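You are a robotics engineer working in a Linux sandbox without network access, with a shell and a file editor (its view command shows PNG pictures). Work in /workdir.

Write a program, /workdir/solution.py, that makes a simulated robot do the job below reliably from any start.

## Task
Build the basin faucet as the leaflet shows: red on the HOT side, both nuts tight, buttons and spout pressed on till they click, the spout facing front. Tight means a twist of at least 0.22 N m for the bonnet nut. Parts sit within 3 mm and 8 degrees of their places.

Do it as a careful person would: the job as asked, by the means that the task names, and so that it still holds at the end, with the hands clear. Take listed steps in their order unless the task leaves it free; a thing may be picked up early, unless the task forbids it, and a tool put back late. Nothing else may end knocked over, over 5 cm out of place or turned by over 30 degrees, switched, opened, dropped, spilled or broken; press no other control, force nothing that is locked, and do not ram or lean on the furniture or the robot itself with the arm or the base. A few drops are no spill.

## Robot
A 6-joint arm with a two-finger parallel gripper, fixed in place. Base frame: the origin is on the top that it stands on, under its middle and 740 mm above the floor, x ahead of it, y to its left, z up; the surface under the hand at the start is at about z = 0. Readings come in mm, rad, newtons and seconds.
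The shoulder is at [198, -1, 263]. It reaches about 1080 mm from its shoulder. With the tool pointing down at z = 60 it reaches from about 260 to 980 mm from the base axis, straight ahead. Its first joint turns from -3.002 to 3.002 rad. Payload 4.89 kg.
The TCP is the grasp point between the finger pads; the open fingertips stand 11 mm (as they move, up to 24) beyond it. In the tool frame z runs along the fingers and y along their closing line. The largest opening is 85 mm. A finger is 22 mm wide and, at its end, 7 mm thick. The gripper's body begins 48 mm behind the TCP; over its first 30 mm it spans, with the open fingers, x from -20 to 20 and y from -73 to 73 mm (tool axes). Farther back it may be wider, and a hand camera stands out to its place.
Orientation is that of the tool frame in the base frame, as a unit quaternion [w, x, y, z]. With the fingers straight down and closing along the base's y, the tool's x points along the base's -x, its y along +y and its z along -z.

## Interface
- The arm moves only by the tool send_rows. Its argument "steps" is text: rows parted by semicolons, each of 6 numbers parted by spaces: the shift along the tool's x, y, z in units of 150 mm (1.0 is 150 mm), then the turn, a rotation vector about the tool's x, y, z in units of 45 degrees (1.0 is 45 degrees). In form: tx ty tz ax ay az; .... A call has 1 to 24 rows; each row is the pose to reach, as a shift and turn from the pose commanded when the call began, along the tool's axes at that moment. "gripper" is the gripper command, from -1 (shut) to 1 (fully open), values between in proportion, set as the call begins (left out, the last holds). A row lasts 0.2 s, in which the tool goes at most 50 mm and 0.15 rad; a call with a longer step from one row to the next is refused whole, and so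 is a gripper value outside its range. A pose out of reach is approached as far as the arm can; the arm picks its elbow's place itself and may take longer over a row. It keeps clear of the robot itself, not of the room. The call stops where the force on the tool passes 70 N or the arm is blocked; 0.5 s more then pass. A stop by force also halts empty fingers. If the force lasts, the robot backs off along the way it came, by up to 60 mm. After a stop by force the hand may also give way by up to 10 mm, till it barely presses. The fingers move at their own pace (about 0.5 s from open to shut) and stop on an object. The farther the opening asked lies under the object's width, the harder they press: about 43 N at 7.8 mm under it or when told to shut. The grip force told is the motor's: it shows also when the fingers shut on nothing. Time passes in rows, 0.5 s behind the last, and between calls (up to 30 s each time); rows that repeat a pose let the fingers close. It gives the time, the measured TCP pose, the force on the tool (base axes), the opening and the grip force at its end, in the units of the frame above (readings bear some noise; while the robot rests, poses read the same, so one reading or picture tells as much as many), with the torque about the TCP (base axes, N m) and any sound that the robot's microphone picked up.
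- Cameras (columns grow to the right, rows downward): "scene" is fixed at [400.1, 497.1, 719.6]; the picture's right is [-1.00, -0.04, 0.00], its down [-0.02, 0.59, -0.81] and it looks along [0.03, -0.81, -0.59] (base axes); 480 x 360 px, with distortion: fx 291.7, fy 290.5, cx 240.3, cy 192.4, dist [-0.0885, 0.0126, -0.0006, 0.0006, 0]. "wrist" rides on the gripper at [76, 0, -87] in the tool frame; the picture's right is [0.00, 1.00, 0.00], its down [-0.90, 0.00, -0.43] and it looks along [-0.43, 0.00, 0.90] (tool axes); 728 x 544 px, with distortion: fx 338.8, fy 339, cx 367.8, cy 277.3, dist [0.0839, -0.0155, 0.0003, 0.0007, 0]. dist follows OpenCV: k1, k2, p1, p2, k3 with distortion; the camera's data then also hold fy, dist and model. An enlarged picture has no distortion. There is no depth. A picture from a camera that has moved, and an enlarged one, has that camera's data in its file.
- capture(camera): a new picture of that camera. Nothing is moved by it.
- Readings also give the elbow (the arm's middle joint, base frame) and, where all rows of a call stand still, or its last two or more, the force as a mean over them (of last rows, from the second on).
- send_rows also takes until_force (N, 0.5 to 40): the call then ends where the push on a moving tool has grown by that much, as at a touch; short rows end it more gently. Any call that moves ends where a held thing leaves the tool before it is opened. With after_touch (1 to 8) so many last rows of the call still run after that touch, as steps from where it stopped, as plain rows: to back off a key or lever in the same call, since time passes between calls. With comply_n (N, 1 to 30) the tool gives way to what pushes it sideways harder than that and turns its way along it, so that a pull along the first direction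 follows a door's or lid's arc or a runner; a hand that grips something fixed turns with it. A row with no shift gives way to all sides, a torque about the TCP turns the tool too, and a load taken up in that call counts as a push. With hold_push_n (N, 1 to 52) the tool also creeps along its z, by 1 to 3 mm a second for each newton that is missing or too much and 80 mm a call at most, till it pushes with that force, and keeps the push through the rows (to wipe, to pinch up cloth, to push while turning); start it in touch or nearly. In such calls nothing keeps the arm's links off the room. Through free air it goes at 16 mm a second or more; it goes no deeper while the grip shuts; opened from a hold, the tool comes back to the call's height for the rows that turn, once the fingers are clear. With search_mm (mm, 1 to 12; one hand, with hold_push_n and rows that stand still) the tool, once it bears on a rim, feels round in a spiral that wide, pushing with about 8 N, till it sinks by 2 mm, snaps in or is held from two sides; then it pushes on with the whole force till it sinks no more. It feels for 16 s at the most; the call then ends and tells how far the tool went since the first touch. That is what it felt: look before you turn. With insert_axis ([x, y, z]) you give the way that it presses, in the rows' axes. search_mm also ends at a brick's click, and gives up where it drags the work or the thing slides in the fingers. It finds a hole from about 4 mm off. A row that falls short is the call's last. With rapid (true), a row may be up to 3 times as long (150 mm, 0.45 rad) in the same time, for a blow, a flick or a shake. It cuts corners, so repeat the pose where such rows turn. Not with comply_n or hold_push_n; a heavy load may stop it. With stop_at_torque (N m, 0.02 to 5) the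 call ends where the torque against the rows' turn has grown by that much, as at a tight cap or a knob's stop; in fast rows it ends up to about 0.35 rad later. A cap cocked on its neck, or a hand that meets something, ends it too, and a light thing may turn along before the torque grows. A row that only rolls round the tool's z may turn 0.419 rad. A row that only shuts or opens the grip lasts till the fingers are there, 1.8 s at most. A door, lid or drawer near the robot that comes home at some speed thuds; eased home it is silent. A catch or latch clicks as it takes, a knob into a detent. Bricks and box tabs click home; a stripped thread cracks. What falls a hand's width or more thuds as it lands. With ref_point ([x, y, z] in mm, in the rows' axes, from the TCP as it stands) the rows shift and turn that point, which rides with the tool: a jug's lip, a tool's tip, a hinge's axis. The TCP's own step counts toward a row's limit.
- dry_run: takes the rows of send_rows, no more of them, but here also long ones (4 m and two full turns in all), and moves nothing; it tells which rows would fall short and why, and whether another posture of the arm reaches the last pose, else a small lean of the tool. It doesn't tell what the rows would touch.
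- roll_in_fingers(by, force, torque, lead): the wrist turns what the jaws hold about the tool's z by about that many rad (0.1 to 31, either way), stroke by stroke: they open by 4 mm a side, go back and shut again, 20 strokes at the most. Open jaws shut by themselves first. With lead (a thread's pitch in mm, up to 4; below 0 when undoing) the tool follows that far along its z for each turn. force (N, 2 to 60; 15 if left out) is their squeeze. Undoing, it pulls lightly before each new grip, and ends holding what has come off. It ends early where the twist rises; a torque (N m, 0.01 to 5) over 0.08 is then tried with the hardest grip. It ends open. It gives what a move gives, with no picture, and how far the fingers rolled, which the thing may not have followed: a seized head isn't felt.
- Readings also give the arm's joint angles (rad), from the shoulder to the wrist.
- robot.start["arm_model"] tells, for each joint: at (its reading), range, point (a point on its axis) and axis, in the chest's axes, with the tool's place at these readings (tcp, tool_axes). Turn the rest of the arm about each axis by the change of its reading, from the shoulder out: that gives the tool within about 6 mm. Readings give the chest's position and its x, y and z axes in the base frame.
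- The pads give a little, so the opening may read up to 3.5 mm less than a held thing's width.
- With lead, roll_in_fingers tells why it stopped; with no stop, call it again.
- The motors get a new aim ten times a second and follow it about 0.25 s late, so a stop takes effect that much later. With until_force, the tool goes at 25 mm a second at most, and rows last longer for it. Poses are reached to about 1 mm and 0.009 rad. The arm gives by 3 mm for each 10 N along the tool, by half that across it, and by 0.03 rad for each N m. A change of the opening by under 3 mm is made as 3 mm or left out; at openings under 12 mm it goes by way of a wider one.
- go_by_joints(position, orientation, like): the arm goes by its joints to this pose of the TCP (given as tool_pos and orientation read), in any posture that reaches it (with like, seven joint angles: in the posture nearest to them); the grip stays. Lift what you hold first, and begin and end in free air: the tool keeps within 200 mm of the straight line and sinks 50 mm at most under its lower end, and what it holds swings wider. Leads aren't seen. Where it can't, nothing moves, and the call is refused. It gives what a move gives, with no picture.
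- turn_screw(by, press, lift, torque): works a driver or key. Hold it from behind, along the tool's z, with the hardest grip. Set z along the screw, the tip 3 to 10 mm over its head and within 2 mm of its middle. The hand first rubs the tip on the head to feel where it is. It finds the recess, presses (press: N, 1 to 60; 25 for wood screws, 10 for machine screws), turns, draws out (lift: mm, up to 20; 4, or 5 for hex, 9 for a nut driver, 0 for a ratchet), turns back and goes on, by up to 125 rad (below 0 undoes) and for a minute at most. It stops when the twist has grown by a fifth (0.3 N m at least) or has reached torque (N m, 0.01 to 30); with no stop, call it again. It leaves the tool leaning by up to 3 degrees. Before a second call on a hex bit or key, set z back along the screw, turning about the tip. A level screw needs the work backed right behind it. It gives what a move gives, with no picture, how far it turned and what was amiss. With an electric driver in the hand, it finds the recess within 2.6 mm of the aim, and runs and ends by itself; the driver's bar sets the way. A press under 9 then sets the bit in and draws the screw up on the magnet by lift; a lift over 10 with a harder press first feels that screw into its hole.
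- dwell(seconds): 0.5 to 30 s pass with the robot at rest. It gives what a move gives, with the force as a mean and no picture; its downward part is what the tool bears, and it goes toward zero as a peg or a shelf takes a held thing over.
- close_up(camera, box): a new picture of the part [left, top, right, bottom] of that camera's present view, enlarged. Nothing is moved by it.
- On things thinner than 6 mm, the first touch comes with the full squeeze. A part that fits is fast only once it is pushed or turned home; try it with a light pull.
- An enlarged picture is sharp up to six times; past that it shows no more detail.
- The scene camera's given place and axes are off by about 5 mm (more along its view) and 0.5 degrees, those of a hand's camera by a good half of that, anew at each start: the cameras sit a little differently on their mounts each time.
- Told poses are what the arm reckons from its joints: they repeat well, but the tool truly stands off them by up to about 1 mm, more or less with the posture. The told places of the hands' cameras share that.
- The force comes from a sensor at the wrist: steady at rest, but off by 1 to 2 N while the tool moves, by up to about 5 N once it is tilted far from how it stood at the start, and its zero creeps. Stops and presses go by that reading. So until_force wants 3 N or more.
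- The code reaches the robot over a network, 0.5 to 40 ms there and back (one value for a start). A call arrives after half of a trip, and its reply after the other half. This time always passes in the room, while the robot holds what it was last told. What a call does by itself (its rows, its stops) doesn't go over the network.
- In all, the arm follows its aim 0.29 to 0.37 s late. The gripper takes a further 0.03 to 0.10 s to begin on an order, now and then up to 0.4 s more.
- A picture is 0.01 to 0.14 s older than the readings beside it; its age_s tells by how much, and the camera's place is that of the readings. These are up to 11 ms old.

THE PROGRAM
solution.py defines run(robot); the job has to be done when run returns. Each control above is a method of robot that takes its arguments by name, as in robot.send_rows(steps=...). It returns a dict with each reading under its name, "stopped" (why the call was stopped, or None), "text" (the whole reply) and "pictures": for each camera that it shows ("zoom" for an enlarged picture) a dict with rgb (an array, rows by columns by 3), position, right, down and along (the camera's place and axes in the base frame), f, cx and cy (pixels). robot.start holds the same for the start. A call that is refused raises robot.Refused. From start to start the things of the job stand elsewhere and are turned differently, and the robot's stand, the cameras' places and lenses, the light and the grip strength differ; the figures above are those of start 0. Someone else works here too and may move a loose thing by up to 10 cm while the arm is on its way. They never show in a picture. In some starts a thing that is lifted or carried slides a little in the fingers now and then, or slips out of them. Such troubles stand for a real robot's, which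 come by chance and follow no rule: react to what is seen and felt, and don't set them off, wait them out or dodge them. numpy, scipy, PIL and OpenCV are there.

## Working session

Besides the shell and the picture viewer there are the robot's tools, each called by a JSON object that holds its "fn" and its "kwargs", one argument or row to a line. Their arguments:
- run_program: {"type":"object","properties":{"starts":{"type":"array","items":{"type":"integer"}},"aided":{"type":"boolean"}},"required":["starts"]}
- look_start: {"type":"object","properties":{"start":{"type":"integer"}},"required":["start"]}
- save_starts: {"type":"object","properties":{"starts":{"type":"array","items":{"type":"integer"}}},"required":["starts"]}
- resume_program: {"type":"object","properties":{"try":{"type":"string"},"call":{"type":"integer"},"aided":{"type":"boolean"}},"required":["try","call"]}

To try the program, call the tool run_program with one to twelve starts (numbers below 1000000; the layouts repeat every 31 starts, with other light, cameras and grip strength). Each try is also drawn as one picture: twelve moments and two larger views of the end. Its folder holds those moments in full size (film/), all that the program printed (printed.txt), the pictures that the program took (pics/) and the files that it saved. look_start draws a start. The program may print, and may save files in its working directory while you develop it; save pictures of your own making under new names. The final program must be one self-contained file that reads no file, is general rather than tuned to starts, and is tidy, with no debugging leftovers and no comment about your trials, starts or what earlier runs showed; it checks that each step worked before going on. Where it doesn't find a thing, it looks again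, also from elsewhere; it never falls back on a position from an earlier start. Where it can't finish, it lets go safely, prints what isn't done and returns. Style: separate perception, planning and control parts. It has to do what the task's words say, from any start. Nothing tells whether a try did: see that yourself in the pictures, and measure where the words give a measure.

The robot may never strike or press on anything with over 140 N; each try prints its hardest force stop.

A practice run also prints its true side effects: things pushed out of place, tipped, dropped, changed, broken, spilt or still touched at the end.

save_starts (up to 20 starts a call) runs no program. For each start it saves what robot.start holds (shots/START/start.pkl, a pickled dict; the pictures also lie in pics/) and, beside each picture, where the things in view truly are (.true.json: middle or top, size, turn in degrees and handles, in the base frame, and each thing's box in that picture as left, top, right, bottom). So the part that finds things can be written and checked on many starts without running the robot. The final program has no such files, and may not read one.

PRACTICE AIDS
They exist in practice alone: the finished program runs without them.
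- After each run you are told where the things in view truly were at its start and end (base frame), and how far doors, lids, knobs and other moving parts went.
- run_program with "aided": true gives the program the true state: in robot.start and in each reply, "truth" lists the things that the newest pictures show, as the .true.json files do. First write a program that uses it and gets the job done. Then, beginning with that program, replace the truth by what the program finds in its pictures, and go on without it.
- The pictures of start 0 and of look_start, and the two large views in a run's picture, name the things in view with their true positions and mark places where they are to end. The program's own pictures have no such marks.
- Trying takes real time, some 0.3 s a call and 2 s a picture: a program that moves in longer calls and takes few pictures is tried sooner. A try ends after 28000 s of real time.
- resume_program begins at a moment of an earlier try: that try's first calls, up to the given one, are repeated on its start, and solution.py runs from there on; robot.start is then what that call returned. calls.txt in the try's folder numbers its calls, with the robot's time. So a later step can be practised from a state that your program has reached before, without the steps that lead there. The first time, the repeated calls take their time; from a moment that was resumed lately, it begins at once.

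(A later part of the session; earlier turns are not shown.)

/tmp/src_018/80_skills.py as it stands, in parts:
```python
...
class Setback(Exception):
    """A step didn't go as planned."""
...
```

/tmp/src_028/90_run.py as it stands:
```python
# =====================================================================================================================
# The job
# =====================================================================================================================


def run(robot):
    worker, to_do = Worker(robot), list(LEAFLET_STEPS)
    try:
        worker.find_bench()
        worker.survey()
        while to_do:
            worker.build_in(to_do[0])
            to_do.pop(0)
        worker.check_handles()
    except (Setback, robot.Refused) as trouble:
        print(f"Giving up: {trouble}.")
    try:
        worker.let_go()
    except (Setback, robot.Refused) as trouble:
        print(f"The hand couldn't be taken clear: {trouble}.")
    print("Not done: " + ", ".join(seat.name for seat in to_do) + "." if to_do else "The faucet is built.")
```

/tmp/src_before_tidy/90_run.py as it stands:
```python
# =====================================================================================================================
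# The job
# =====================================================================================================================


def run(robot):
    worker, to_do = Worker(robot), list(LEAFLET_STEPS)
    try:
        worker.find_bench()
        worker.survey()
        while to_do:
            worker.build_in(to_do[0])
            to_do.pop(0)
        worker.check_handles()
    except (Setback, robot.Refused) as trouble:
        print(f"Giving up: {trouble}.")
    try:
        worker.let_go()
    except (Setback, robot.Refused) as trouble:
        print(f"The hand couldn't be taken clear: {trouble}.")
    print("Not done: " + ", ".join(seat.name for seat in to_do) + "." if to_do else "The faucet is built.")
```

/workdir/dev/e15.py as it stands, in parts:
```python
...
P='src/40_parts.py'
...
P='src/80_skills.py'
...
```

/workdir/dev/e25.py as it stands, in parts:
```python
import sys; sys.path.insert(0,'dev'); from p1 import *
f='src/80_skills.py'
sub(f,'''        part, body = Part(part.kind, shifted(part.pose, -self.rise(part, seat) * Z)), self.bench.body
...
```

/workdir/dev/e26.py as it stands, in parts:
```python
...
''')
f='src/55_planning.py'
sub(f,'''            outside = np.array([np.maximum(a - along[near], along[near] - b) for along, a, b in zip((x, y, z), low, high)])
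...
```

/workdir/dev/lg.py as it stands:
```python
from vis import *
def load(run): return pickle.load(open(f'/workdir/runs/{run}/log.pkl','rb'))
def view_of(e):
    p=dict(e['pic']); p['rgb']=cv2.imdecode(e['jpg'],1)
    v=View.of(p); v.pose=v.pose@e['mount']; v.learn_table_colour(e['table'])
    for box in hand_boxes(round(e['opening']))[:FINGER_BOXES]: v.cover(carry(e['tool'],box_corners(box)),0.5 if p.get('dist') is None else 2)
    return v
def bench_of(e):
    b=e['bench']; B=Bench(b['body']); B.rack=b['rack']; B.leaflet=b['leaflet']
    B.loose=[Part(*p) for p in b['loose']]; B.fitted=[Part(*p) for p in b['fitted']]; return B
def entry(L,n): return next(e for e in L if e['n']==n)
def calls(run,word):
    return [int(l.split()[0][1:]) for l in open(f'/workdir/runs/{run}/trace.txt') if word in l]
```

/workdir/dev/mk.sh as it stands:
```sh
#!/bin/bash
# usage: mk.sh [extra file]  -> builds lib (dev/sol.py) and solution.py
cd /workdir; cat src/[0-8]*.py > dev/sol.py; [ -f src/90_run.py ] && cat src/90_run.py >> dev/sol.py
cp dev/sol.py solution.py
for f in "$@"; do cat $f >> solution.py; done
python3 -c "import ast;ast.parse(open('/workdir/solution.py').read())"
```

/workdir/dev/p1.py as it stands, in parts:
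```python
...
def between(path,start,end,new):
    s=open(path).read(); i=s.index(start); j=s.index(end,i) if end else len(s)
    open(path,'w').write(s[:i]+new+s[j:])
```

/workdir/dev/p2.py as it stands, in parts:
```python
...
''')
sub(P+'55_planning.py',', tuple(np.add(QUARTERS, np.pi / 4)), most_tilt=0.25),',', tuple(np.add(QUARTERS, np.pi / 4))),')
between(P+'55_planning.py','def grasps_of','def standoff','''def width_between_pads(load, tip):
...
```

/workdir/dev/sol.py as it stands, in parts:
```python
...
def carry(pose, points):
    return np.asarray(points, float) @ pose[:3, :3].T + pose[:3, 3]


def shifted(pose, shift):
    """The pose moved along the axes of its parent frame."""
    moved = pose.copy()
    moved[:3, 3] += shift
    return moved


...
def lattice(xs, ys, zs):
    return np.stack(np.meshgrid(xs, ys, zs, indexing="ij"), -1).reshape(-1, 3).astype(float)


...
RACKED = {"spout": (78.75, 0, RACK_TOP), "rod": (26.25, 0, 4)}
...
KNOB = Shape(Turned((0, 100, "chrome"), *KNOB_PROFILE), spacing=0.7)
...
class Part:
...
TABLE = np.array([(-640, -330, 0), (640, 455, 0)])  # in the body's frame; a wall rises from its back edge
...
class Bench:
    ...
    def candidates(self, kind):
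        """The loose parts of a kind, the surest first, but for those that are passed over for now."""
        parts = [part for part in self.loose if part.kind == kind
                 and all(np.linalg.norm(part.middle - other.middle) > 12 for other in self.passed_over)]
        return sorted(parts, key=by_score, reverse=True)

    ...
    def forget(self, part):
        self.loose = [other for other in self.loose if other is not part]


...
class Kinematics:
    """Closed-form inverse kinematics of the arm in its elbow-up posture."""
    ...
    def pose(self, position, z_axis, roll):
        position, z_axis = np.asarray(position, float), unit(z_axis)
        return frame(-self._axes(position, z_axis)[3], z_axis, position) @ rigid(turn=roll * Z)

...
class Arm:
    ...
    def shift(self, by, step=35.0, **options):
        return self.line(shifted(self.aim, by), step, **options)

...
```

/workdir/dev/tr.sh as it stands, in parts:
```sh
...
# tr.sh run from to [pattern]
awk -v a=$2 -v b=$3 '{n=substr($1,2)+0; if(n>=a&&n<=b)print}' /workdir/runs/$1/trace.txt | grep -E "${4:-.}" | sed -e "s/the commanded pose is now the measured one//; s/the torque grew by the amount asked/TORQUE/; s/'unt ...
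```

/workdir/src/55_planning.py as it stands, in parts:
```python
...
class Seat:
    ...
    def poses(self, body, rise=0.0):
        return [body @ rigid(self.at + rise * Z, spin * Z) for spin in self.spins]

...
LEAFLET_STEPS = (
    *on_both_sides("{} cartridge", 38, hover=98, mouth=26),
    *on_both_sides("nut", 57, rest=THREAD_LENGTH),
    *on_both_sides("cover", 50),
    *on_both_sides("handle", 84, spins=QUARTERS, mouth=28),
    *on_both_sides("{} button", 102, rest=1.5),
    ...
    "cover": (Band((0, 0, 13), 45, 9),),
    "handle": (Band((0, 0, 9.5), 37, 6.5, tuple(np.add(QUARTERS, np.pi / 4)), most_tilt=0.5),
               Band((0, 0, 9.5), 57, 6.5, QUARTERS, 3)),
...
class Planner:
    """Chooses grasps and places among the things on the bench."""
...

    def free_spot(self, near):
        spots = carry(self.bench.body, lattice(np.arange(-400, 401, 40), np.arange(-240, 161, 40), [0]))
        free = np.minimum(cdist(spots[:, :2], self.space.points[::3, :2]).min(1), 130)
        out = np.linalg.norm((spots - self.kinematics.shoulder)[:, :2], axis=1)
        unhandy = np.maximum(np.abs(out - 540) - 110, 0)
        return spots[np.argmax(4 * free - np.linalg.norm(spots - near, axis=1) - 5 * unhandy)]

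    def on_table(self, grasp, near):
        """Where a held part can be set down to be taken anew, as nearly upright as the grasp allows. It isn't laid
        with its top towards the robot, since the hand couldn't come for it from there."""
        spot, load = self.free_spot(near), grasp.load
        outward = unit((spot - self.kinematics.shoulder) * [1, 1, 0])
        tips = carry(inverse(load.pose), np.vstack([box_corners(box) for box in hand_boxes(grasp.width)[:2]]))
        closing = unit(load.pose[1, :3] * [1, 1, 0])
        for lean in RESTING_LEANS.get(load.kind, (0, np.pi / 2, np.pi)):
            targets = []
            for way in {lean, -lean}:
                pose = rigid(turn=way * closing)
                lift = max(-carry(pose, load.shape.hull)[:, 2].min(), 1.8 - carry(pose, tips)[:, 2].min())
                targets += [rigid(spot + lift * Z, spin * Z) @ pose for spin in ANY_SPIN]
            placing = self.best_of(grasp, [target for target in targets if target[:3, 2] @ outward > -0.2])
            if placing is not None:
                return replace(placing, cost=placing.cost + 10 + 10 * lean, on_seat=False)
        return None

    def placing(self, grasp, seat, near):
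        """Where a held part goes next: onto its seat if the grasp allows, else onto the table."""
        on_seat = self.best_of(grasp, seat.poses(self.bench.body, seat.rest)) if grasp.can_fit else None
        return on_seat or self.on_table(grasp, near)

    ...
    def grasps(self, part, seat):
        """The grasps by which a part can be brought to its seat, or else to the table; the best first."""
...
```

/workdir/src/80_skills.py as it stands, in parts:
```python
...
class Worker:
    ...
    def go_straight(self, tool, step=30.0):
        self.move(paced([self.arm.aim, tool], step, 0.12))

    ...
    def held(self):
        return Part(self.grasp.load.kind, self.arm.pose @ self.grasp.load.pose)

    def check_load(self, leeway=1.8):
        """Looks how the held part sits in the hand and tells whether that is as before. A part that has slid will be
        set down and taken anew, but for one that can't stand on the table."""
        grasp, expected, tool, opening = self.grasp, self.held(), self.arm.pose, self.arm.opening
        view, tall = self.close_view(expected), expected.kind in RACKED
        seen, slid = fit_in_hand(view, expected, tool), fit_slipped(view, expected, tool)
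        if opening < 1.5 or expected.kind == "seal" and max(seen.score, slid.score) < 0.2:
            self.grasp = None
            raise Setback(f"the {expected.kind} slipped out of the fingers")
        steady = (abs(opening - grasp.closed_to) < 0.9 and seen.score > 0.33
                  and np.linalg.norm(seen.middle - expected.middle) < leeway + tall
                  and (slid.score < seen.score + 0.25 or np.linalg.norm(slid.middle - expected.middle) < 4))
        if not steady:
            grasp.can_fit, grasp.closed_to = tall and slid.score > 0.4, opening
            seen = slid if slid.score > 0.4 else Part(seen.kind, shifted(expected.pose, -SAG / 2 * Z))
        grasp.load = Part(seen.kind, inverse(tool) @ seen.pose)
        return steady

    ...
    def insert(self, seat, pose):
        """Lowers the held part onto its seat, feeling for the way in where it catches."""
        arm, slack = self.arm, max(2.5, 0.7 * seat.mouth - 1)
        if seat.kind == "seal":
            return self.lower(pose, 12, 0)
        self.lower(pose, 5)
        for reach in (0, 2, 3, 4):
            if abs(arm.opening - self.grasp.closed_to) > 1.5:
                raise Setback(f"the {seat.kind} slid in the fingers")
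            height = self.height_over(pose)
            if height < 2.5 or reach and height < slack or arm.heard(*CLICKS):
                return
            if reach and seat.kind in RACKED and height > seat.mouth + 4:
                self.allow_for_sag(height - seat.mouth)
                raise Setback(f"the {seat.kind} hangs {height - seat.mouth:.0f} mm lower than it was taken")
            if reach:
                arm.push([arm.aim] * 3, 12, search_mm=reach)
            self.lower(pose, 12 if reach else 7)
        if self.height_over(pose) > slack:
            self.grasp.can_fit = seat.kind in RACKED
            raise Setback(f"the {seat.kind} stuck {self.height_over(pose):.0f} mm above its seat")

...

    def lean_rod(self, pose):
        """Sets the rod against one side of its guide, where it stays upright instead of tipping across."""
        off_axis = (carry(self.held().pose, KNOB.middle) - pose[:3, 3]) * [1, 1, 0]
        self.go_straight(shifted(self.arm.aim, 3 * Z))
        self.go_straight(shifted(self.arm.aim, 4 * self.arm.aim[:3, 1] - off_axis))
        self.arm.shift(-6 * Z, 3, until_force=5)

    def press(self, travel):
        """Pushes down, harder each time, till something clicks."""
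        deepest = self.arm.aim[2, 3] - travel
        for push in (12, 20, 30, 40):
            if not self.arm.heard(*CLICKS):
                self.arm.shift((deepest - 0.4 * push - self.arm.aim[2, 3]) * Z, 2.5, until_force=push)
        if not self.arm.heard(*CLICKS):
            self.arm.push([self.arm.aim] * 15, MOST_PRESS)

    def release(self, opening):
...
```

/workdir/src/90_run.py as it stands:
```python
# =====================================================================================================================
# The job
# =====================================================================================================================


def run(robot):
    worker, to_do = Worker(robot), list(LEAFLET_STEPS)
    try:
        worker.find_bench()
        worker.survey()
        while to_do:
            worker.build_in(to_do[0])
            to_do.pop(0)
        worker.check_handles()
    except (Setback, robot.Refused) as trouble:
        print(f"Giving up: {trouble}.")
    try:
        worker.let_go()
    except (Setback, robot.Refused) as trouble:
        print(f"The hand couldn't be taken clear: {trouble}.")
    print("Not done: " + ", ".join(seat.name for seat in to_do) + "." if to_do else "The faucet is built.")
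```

```bash
cd /workdir; cat > dev/e27.py <<'EOF'
import sys; sys.path.insert(0,'dev'); from p1 import *
f='src/80_skills.py'
sub(f,'''            raise Setback(f"the {expected.kind} slipped out of the fingers")
''','''            raise Setback(f"the {expected.kind} slipped out of the fingers")
        if expected.kind == "rod":  # its shaft is easily mistaken, and a slide along it is felt at the seat
            seen = slid = seen if seen.score > 0.7 else expected
''')
sub(f,'''            self.grasp.can_fit = seat.kind in RACKED
''','''            self.grasp.can_fit = seat.kind == "spout"
''')
between(f,'''    def lean_rod(''','''    def press(''','''    def lean_rod(self, pose):
        """Feels for both sides of the rod's guide, and sets the rod against one of them, where it stays upright
        instead of tipping across."""
        arm = self.arm
        off_axis = (carry(self.held().pose, KNOB.middle) - pose[:3, 3]) * [1, 1, 0]
        self.go_straight(shifted(arm.aim, 3 * Z - off_axis))
        middle, sideways, idle = arm.aim, arm.aim[:3, 1], arm.force
        for side in (-1, 1):
            self.go_straight(shifted(middle, 5.5 * side * sideways))
            if side * (idle - arm.force) @ sideways < 1.8:
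                self.grasp.can_fit = False
                raise Setback("the rod missed its guide")
        self.go_straight(shifted(middle, 4 * sideways))
        arm.shift(-6 * Z, 3, until_force=5)

''')
EOF
python3 dev/e27.py; n=$(grep -n "build_in handle on the HOT" runs/049_start169/trace.txt | tail -1 | cut -d: -f1); tail -n +$n runs/049_start169/trace.txt | grep -E "grasps|SETBACK|stop|gripper': -1|pinpoint|truth|bring|build_in" | sed -e "s/the commanded pose is now the measured one//; s/   */ /g; s/'until_force'/uf/; s/handle on the COLD side//" | cut -c1-215 | awk '!/truth/ || !s[$4$5$6$7]++' | head -48
```

```text
[392 586s] build_in handle on the HOT side -> None (5.3s)
[396 595s] pinpoint -> handle@[419.1 42. 0.1] lean0.0 q0.69 
[396 595s] pinpoint -> handle@[419. 42. 18.1] lean180.0 q0.65 
[400 606s] grasps handle@[418.6 41.7 1.2] lean0.0 q0.80  -> [Grasp(c20.7 o75 w57 fit0 tilt36 [11.58 0. 21.4 ]), Grasp(c20.8 o75 w57 fit0 tilt24 [ 3.86 0. 24.74]), Grasp(c21.1 o75 w57 fit0 tilt24 [ 9.86 -0. 22.07])] 
[403 614s] pinpoint -> handle@[418.1 42.3 1.2] lean0.0 q0.75 
[406 620s] send 1 {'gripper': -1.0} [414.3 43. 25.2] j6 1.716 F [2.1, -0.1, 0.5] Mz 0.01 w 56.6 g 41.6 
[407 620s] truth [('handle', (420.2, 42.1), 0.0, 1, -100.0)]
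[411 630s] bring  -> Placing(c11.3 o75 seat0 [400. 160. 0.5]) 
[412 633s] send 14 {uf: 4} [395.9 160.1 24.8] j6 1.574 F [2.1, -0.1, 0.7] Mz 0.01 w 56.6 g 41.7 stopped in row 9: touch
[417 640s] pinpoint -> handle@[401.7 160.2 0. ] lean0.0 q0.74 
[417 640s] pinpoint -> handle@[401.7 160.2 18. ] lean180.0 q0.68 
[417 640s] grasps handle@[401.7 160.2 0. ] lean0.0 q0.78  -> [Grasp(c5.8 o55 w37 fit1 tilt24 [ 3.86 0. 28.18]), Grasp(c6.1 o55 w37 fit1 tilt24 [-3.86 -0. 28.18]), Grasp(c7.7 o55 w37 fit1 tilt24 [ 3.86 0. 28.18])] 
[420 646s] pinpoint -> handle@[401.9 159.7 0. ] lean0.0 q0.66 
[423 651s] send 1 {'gripper': -1.0} [396.5 166.9 34.2] j6 2.255 F [2.8, -1.6, 5.2] Mz 0.09 w 20.5 g 41.5 stops so far: 1, the hardest at 70 N | stopped in row 1: the force on the tool passed its limit at 70 N (the r
[424 652s] send 1 {'gripper': 0.29} [396.3 166.7 34.1] j6 2.255 F [2.5, -0.1, -0.6] Mz 0.07 w 55.1 g 0.0 stops so far: 1, the hardest at 70 N
[425 653s] send 3 [383.6 176.5 65.4] j6 2.278 F [2.6, 0.1, -0.8] Mz 0.09 w 55.1 g 0.1 stops so far: 1, the hardest at 70 N
[425 653s] SETBACK the fingers closed to 20 mm and missed the handle
[426 655s] send 5 [383.9 176.9 105.9] j6 2.278 F [2.1, -0.4, -0.2] Mz 0.03 w 55.1 g 0.1 stops so far: 1, the hardest at 70 N
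[427 659s] send 16 {'gripper': 0.41} [347.2 158. 142.7] j6 2.403 F [1.2, -0.6, 0.6] Mz 0.0 w 60.4 g 0.1 stops so far: 1, the hardest at 70 N
[429 659s] pinpoint -> handle@[398.2 165.5 0. ] lean0.0 q0.71 
[429 659s] pinpoint -> handle@[398.1 165.5 18. ] lean180.0 q0.66 
[430 664s] send 20 [347.6 158. 142.6] j6 1.323 F [1.2, 0.0, 0.7] Mz 0.0 w 60.4 g 0.1 stops so far: 1, the hardest at 70 N
[432 670s] send 21 [347.4 157.7 142.7] j6 0.126 F [1.3, 0.0, 0.7] Mz 0.01 w 60.4 g 0.1 stops so far: 1, the hardest at 70 N
[433 670s] grasps handle@[397.1 166.3 1.4] lean0.0 q0.77  -> [Grasp(c5.3 o55 w37 fit1 tilt24 [-3.86 -0. 28.18]), Grasp(c5.4 o55 w37 fit1 tilt24 [ 3.86 0. 28.18]), Grasp(c6.6 o55 w37 fit1 tilt24 [ 3.86 0. 28.18])] 
[435 677s] send 24 {'gripper': 0.29} [379.5 183.5 210.1] j6 2.283 F [2.3, -0.4, 0.2] Mz 0.06 w 55.1 g 0.2 stops so far: 1, the hardest at 70 N
[436 679s] send 5 {'gripper': 0.29} [378.9 183.6 67.1] j6 2.285 F [2.6, -0.6, -0.4] Mz 0.07 w 55.1 g 0.0 stops so far: 1, the hardest at 70 N
[437 679s] pinpoint -> handle@[397. 166.7 1.4] lean0.0 q0.67 
[438 680s] send 2 [379. 184.3 66.9] j6 2.283 F [2.7, -0.2, -0.4] Mz 0.1 w 55.1 g 0.0 stops so far: 1, the hardest at 70 N
[439 683s] send 10 {uf: 6} [391.7 171.7 27.6] j6 2.246 F [2.9, -0.4, -0.3] Mz 0.1 w 55.1 g 0.1 stops so far: 1, the hardest at 70 N
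[440 684s] send 1 {'gripper': -1.0} [392.7 172.7 34.1] j6 2.248 F [2.4, -0.6, 1.6] Mz 0.11 w 20.5 g 23.2 stops so far: 2, the hardest at 70 N | stopped in row 1: the force on the tool passed its limit at 70 N (the r
[441 685s] send 1 {'gripper': 0.29} [392.6 172.6 34. ] j6 2.248 F [3.1, -0.3, -0.8] Mz 0.1 w 55.1 g 0.1 stops so far: 2, the hardest at 70 N
[442 686s] send 3 [379. 183.7 67.3] j6 2.279 F [2.6, -0.1, -0.9] Mz 0.1 w 55.1 g 0.2 stops so far: 2, the hardest at 70 N
[442 686s] SETBACK the fingers closed to 20 mm and missed the handle
[443 688s] send 5 [379.3 183.9 106.6] j6 2.278 F [3.0, -0.5, -0.7] Mz 0.07 w 55.1 g 0.1 stops so far: 2, the hardest at 70 N
[444 692s] send 16 {'gripper': 0.41} [347.2 164.3 144.3] j6 2.398 F [1.8, -0.1, 0.5] Mz 0.01 w 60.4 g 0.1 stops so far: 2, the hardest at 70 N
[446 692s] pinpoint -> handle@[394.3 171. 0. ] lean0.0 q0.73 
[446 692s] pinpoint -> handle@[394.3 171. 18. ] lean180.0 q0.65 
[447 697s] send 20 [347. 164.4 144.4] j6 1.318 F [1.5, -0.3, 0.7] Mz 0.0 w 60.4 g 0.0 stops so far: 2, the hardest at 70 N
[449 702s] send 21 [346.8 164.3 144.7] j6 0.119 F [1.4, -0.2, 0.9] Mz 0.02 w 60.4 g 0.0 stops so far: 2, the hardest at 70 N
[450 702s] grasps handle@[393.3 171.7 1.3] lean0.0 q0.77  -> [Grasp(c3.9 o55 w37 fit1 tilt12 [-1.98 -0. 26.79]), Grasp(c4.0 o55 w37 fit1 tilt12 [ 1.98 0. 26.79]), Grasp(c19.6 o75 w57 fit0 tilt12 [ 1.98 -0. 23.35])] 
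[452 710s] send 23 {'gripper': 0.76} [381.3 171.1 69.4] j6 1.372 F [1.8, 0.0, 0.6] Mz 0.0 w 75.2 g 0.1 stops so far: 2, the hardest at 70 N
[453 710s] truth [('handle', (394.1, 172.1), 0.0, 0, -89.0)]
[453 710s] pinpoint -> handle@[393.4 171.9 1.3] lean0.0 q0.71 
[454 711s] send 2 [381.3 171.1 69.5] j6 1.363 F [1.3, -0.1, 0.5] Mz -0.01 w 75.2 g 0.0 stops so far: 2, the hardest at 70 N
[455 714s] send 11 {uf: 6} [390.9 171.7 24.8] j6 1.34 F [1.8, -0.2, 0.6] Mz 0.0 w 75.2 g 0.1 stops so far: 2, the hardest at 70 N
[456 715s] send 1 {'gripper': -1.0} [390.9 171.8 25.1] j6 1.34 F [1.3, 1.0, 3.6] Mz 0.01 w 56.6 g 41.5 stops so far: 2, the hardest at 70 N
[458 718s] send 4 [390.9 171.6 56.2] j6 1.34 F [1.3, -0.3, -0.3] Mz -0.01 w 56.6 g 41.7 stops so far: 2, the hardest at 70 N
[459 724s] send 24 [397.5 160.6 81.2] j6 1.876 F [2.2, -0.1, -0.2] Mz 0.02 w 56.6 g 41.7 stops so far: 2, the hardest at 70 N
```

```bash
cd /workdir; cat > dev/e28.py <<'EOF'
import sys; sys.path.insert(0,'dev'); from p1 import *
f='src/55_planning.py'
between(f,'''    def free_spot(''','''    def on_table(''','''    def free_spot(self, near):
        """An open place on the table, if possible near by, which the hand reaches with ease."""
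        spots = carry(self.bench.body, lattice(np.arange(-400, 401, 40), np.arange(-240, 161, 40), [0]))
        free = np.minimum(cdist(spots[:, :2], self.space.points[::3, :2]).min(1), 130)
        out = np.linalg.norm((spots - self.kinematics.shoulder)[:, :2], axis=1)
        spare = np.array([min(self.kinematics.spare(self.kinematics.pose(spot + 60 * Z, -Z, 0))) for spot in spots])
        unhandy = np.maximum(np.abs(out - 540) - 110, 0) + 2 * np.maximum(110 - spare, 0)
        return spots[np.argmax(4 * free - np.linalg.norm(spots - near, axis=1) - 5 * unhandy)]

''')
sub(f,'most_tilt=0.5),','most_tilt=0.25),')
EOF
python3 dev/e28.py; dev/mk.sh; cd dev; cat > t35.py <<'EOF'
from lg import *
import glob
seen=set()
for f in sorted(glob.glob('/workdir/runs/0[234]*/log.pkl'))[::-1]:
    run=f.split('/')[-2]; k=int(run.split('start')[1])%31
    if k in seen or k%2!=int(sys.argv[1]): continue
    L=load(run); es=[e for e in L if e['bench'] and e['bench']['leaflet'] is not None and len(e['bench']['fitted'])==6]
    if not es: continue
    seen.add(k); e=es[0]; b=bench_of(e); st=pickle.load(open(f'/workdir/shots/{k}/start.pkl','rb')); kin=Kinematics(st); tool=e['tool']; out=[]
    for seat in LEAFLET_STEPS[6:8]:
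        c=b.candidates('handle')
        if c:
            part=c[0]; gs=Planner(b,kin,tool,part).grasps(part,seat); b.forget(part)
            if not gs: out.append('NONE')
            else:
                g=gs[0]; P=Planner(b,kin,tool); pl=P.placing(g,seat,part.middle); s=f"t{np.degrees(np.pi-g.load.lean):.0f} c{g.cost:.0f}"
                if not pl.on_seat:
                    p2=Part('handle',pl.pose); g2=P.grasps(p2,seat); s+=f" TABLE{pl.pose[:2,3].round()}->"+(f"t{np.degrees(np.pi-g2[0].load.lean):.0f} c{g2[0].cost:.0f} seat{P.placing(g2[0],seat,p2.middle).on_seat}" if g2 else 'NONE')
                out.append(s)
        b.fitted.append(Part(seat.kind,seat.poses(b.body)[0]))
    print(k,b.body[:2,3].round(),' | '.join(out),flush=True)
EOF
(python3 t35.py 0 > /tmp/a0 2>&1 & python3 t35.py 1 > /tmp/a1 2>&1; wait); sort -n /tmp/a0 /tmp/a1
```

```text
0 [ 550. -260.] t0 c1 | t0 c1
1 [ 499. -210.] t0 c1 | t12 c3
2 [ 550. -261.] t0 c1 | t0 c1
3 [ 550. -259.] t0 c1 | t0 c1
4 [ 550. -261.] t0 c1 | t12 c4
5 [ 450. -259.] t0 c4 | t0 c1
6 [ 550. -261.] t0 c1 | t0 c1
7 [ 550. -161.] t0 c1 | t12 c4
8 [ 450. -261.] t0 c1 | t0 c3
9 [ 549. -260.] t0 c1 | t0 c1
10 [ 550. -259.] t0 c1 | t12 c18 TABLE[ 350. -339.]->t0 c1 seatTrue
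11 [ 551. -261.] t0 c1 | t0 c1
12 [ 573. -205.] t0 c1 | t0 c1
13 [ 349. -260.] t24 c19 TABLE[ 589. -180.]->t0 c1 seatTrue | t0 c1
14 [ 450. -260.] t0 c1 | t36 c21 TABLE[490. -60.]->t0 c1 seatTrue
15 [ 451. -261.] t0 c1 | t0 c1
16 [260. 549.] t0 c1 | t0 c1
17 [ 551. -261.] t0 c1 | t0 c1
18 [ 572. -205.] t0 c1 | t0 c1
22 [ 549. -260.] t0 c1 | t0 c1
25 [325.  29.] t12 c4 | t12 c4
26 [ 550. -260.] t0 c1 | t0 c1
27 [ 573. -205.] t0 c1 | t0 c1
28 [361.  -7.] t0 c1 | t24 c21 TABLE[447. 247.]->t12 c4 seatTrue
29 [ 451. -260.] t0 c1 | t12 c4
30 [ 550. -259.] t0 c1 | t0 c1
```

```bash
cd /workdir; ls; ls dev | head -100; wc -l src/*.py solution.py; cat dev/mk.sh; cat dev/dbg.py
```

```text
dev
pics
runs
shots
solution.py
src
start0
v
base.py
collect.py
dbg.py
det.py
e1.py
e10.py
e11.py
e12.py
e13.py
e14.py
e15.py
e16.py
e17.py
e18.py
e19.py
e2.py
e20.py
e21.py
e22.py
e23.py
e24.py
e25.py
e26.py
e27.py
e28.py
e3.py
e4.py
e5.py
e6.py
e7.py
e8.py
e9.py
ex.py
layouts.pkl
lg.py
mk.sh
mont.py
p.py
p1.py
p2.py
p3.py
plan_all.py
plan_test.py
plotlay.py
q1.py
q2.py
q3.py
scan.py
scan2.py
sol.py
state7.pkl
t1.py
t10.py
t11.py
t12.py
t13.py
t14.py
t15.py
t16.py
t17.py
t18.py
t19.py
t2.py
t20.py
t21.py
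t22.py
t23.py
t24.py
t25.py
t26.py
t27.py
t28.py
t29.py
t3.py
t30.py
t31.py
t32.py
t33.py
t34.py
t35.py
t4.py
t5.py
t6.py
t7.py
t8.py
t9.py
tools.py
tr.sh
unused.py
vis.py
x_btn.py
x_fault.py
x_resume.py
x_rod.py
   120 src/00_head.py
   293 src/10_shapes.py
   150 src/20_view.py
   169 src/25_fit.py
   134 src/30_overhead.py
   318 src/40_parts.py
   130 src/45_bench.py
   108 src/50_kinematics.py
   391 src/55_planning.py
   157 src/70_arm.py
   555 src/80_skills.py
    21 src/90_run.py
  2546 solution.py
  5092 total
#!/bin/bash
# usage: mk.sh [extra file]  -> builds lib (dev/sol.py) and solution.py
cd /workdir; cat src/[0-8]*.py > dev/sol.py; [ -f src/90_run.py ] && cat src/90_run.py >> dev/sol.py
cp dev/sol.py solution.py
for f in "$@"; do cat $f >> solution.py; done
python3 -c "import ast;ast.parse(open('/workdir/solution.py').read())"


# ---------------- development trace ----------------
import pickle as _pk, time as _time, traceback as _tb
np.set_printoptions(suppress=True, linewidth=220, precision=2)
_LOG=[]; _F=open('trace.txt','w'); _S={'t':0,'n':0,'w':None,'truth':[]}
def _p(*a): print(f"[{_S['n']} {_S['t']:.0f}s]",*a,file=_F,flush=True)
def _b(p):
    w=_S['w']
    return (carry(inverse(w.bench.body),p) if w and w.bench else np.array(p)).round(1)
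def _d(x):
    if isinstance(x,Part): return f"{x.kind}@{_b(x.pose[:3,3])} lean{np.degrees(x.lean):.1f} q{x.score:.2f}"
    if isinstance(x,Grasp): return f"Grasp(c{x.cost:.1f} o{x.opening:.0f} w{x.width} fit{int(x.can_fit)} tilt{np.degrees(np.pi-x.load.lean):.0f} {x.load.pose[:3,3]})"
    if isinstance(x,Placing): return f"Placing(c{x.cost:.1f} o{x.opening:.0f} seat{int(x.on_seat)} {_b(x.pose[:3,3])})"
    if isinstance(x,Seat): return x.name
    if isinstance(x,(list,tuple)): return '['+', '.join(map(_d,x[:3]))+']'
    if isinstance(x,(float,np.floating)): return f"{x:.2f}"
    if isinstance(x,np.ndarray): return str(x.round(2)) if x.size<7 else ''
    return '' if isinstance(x,(View,Worker,Planner,Bench,Shape)) else str(x)
def _wrap(owner,name,args=True,keep=False):
    f=owner[name] if isinstance(owner,dict) else getattr(owner,name)
    def g(*a,**k):
        t=_time.process_time(); r=f(*a,**k); t=_time.process_time()-t
        _p(name,' '.join(s for s in map(_d,a) if s) if args else '','->',_d(r),f'({t:.1f}s)' if t>1.5 else '')
        return r
    if isinstance(owner,dict): owner[name]=g
    else: setattr(owner,name,g)
for _n in ('pinpoint','fit_freely','fit_in_hand','fit_slipped','part_on_axis','part_on_rack','reading_offset'): _wrap(globals(),_n,False)
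_wrap(Planner,'grasps'); _wrap(Planner,'stroke'); _wrap(Worker,'bring'); _wrap(Worker,'check_load'); _wrap(Worker,'rub_seal_on'); _wrap(Worker,'square_up'); _wrap(Worker,'skew'); _wrap(Worker,'set_down'); _wrap(Worker,'pull_tight'); _wrap(Worker,'search'); _wrap(Worker,'build_in'); _wrap(Worker,'inspect'); _wrap(Arm,'pinch'); _wrap(Worker,'push_seal_down'); _wrap(Worker,'drag_clear'); _wrap(Planner,'drag'); _wrap(globals(),'fit_propped',False)
_up=Bench.update
def _update(self,view,middle,radius):
    _up(self,view,middle,radius); _p('bench',', '.join(f"{p.kind[:7]}{_b(p.middle)[:2].round().astype(int)}{p.score:.2f}"+(f" L{np.degrees(p.lean):.0f}" if p.lean>0.1 else '') for p in self.loose if np.linalg.norm((p.middle-middle)[:2])<radius))
Bench.update=_update
_ut=Bench.update_tops
def _updt(self,view,kind,m):
    _ut(self,view,kind,m); _p('tops',_d(self.candidates(kind)))
Bench.update_tops=_updt
_ac=adjust_camera
def adjust_camera(v,b):
    r=_ac(v,b); _p('calib',round(r[0],3),r[1][:3,3],turn_of(r[1])*1000,r[2][:3,3],turn_of(r[2])*1000); return r
_si=Setback.__init__
def _sinit(self,*a): _si(self,*a); _p('SETBACK',*a)
Setback.__init__=_sinit
_wi=Worker.__init__
def _winit(self,r): _S['w']=self; _wi(self,r)
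Worker.__init__=_winit
class _Robot:
    def __init__(s,r): s.r=r; s.start=r.start; s.Refused=r.Refused
    def __getattr__(s,name):
        f=getattr(s.r,name)
        def g(**k):
            r=f(**k); _S['n']+=1; _S['t']=r.get('time',_S['t']); w=_S['w']
            if r.get('truth'): _S['truth']=r['truth']
            if name in('capture','close_up'):
                pic=r['pictures']['wrist' if name=='capture' else 'zoom']
                _LOG.append(dict(n=_S['n'],pic={k:v for k,v in pic.items() if k!='rgb'},jpg=cv2.imencode('.png',pic['rgb'])[1],tool=w.arm.pose,opening=w.arm.opening,mount=w.camera.mount,table=w.camera.table_colour,truth=r.get('truth'),load=w.grasp and (w.grasp.load.kind,w.grasp.load.pose),
                    bench=w.bench and dict(body=w.bench.body,rack=w.bench.rack,leaflet=w.bench.leaflet,loose=[(p.kind,p.pose,p.score) for p in w.bench.loose],fitted=[(p.kind,p.pose) for p in w.bench.fitted])))
                if w.bench and r.get('truth'):
                    near=[t for t in r['truth'] if np.hypot(*(np.array(t['centre'])-w.arm.pose[:3,3])[:2])<25]
                    if near: _p('   truth',[(t['name'][-6:],tuple(_b(t['centre'])[:2].tolist()),t['foot_top_z'][0],t['tilt'],t['yaw']) for t in near[-3:]])
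                    odd=[t for t in r['truth'] if name=='capture' and t['tilt']>5 and t['name']!='leaflet']
                    if odd: _p('   odd',[(t['name'][-6:],tuple(_b(t['centre'])[:2].tolist()),t['foot_top_z'],t['tilt'],t['yaw']) for t in odd])
            elif name=='dry_run':
                if r.get('would fall short'): _p('  dry',r['would fall short'][-140:])
            else:
                o={a:b for a,b in k.items() if a not in('steps','insert_axis')}
                extra=[l for l in r['text'].split('\n') if l.split(':')[0] not in ('time','tool_pos','orientation','wrist_force','moment','width','gripper_force','joint angles','elbow','chest position','chest axes','mean force',"joints allow a turn about the tool's z of")]
                extra=' | '.join(extra).replace("the force on the tool changed by as much as was asked; the commanded pose now lies on the row's line, as far along as the tool got",'touch')
                n=k.get('steps','').count(';')+1
                if extra or set(o)-{'gripper'} or n<=2:
                    _p('  ',name[:4],n,{a:round(b,2) for a,b in o.items()} or '',_b(np.array(r['tool_pos'])+w.arm.offset),'j6',r['joint angles'][6],'F',r['wrist_force'],'Mz',r['moment'][2],'w',r['width'],'g',r['gripper_force'],extra[:260])
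            return r
        return g
_run=run
def run(robot):
    try: _run(_Robot(robot))
    except Exception: _p(_tb.format_exc()); print(_tb.format_exc()[-500:])
    finally: _pk.dump(_LOG,open('log.pkl','wb')); _F.close()
```

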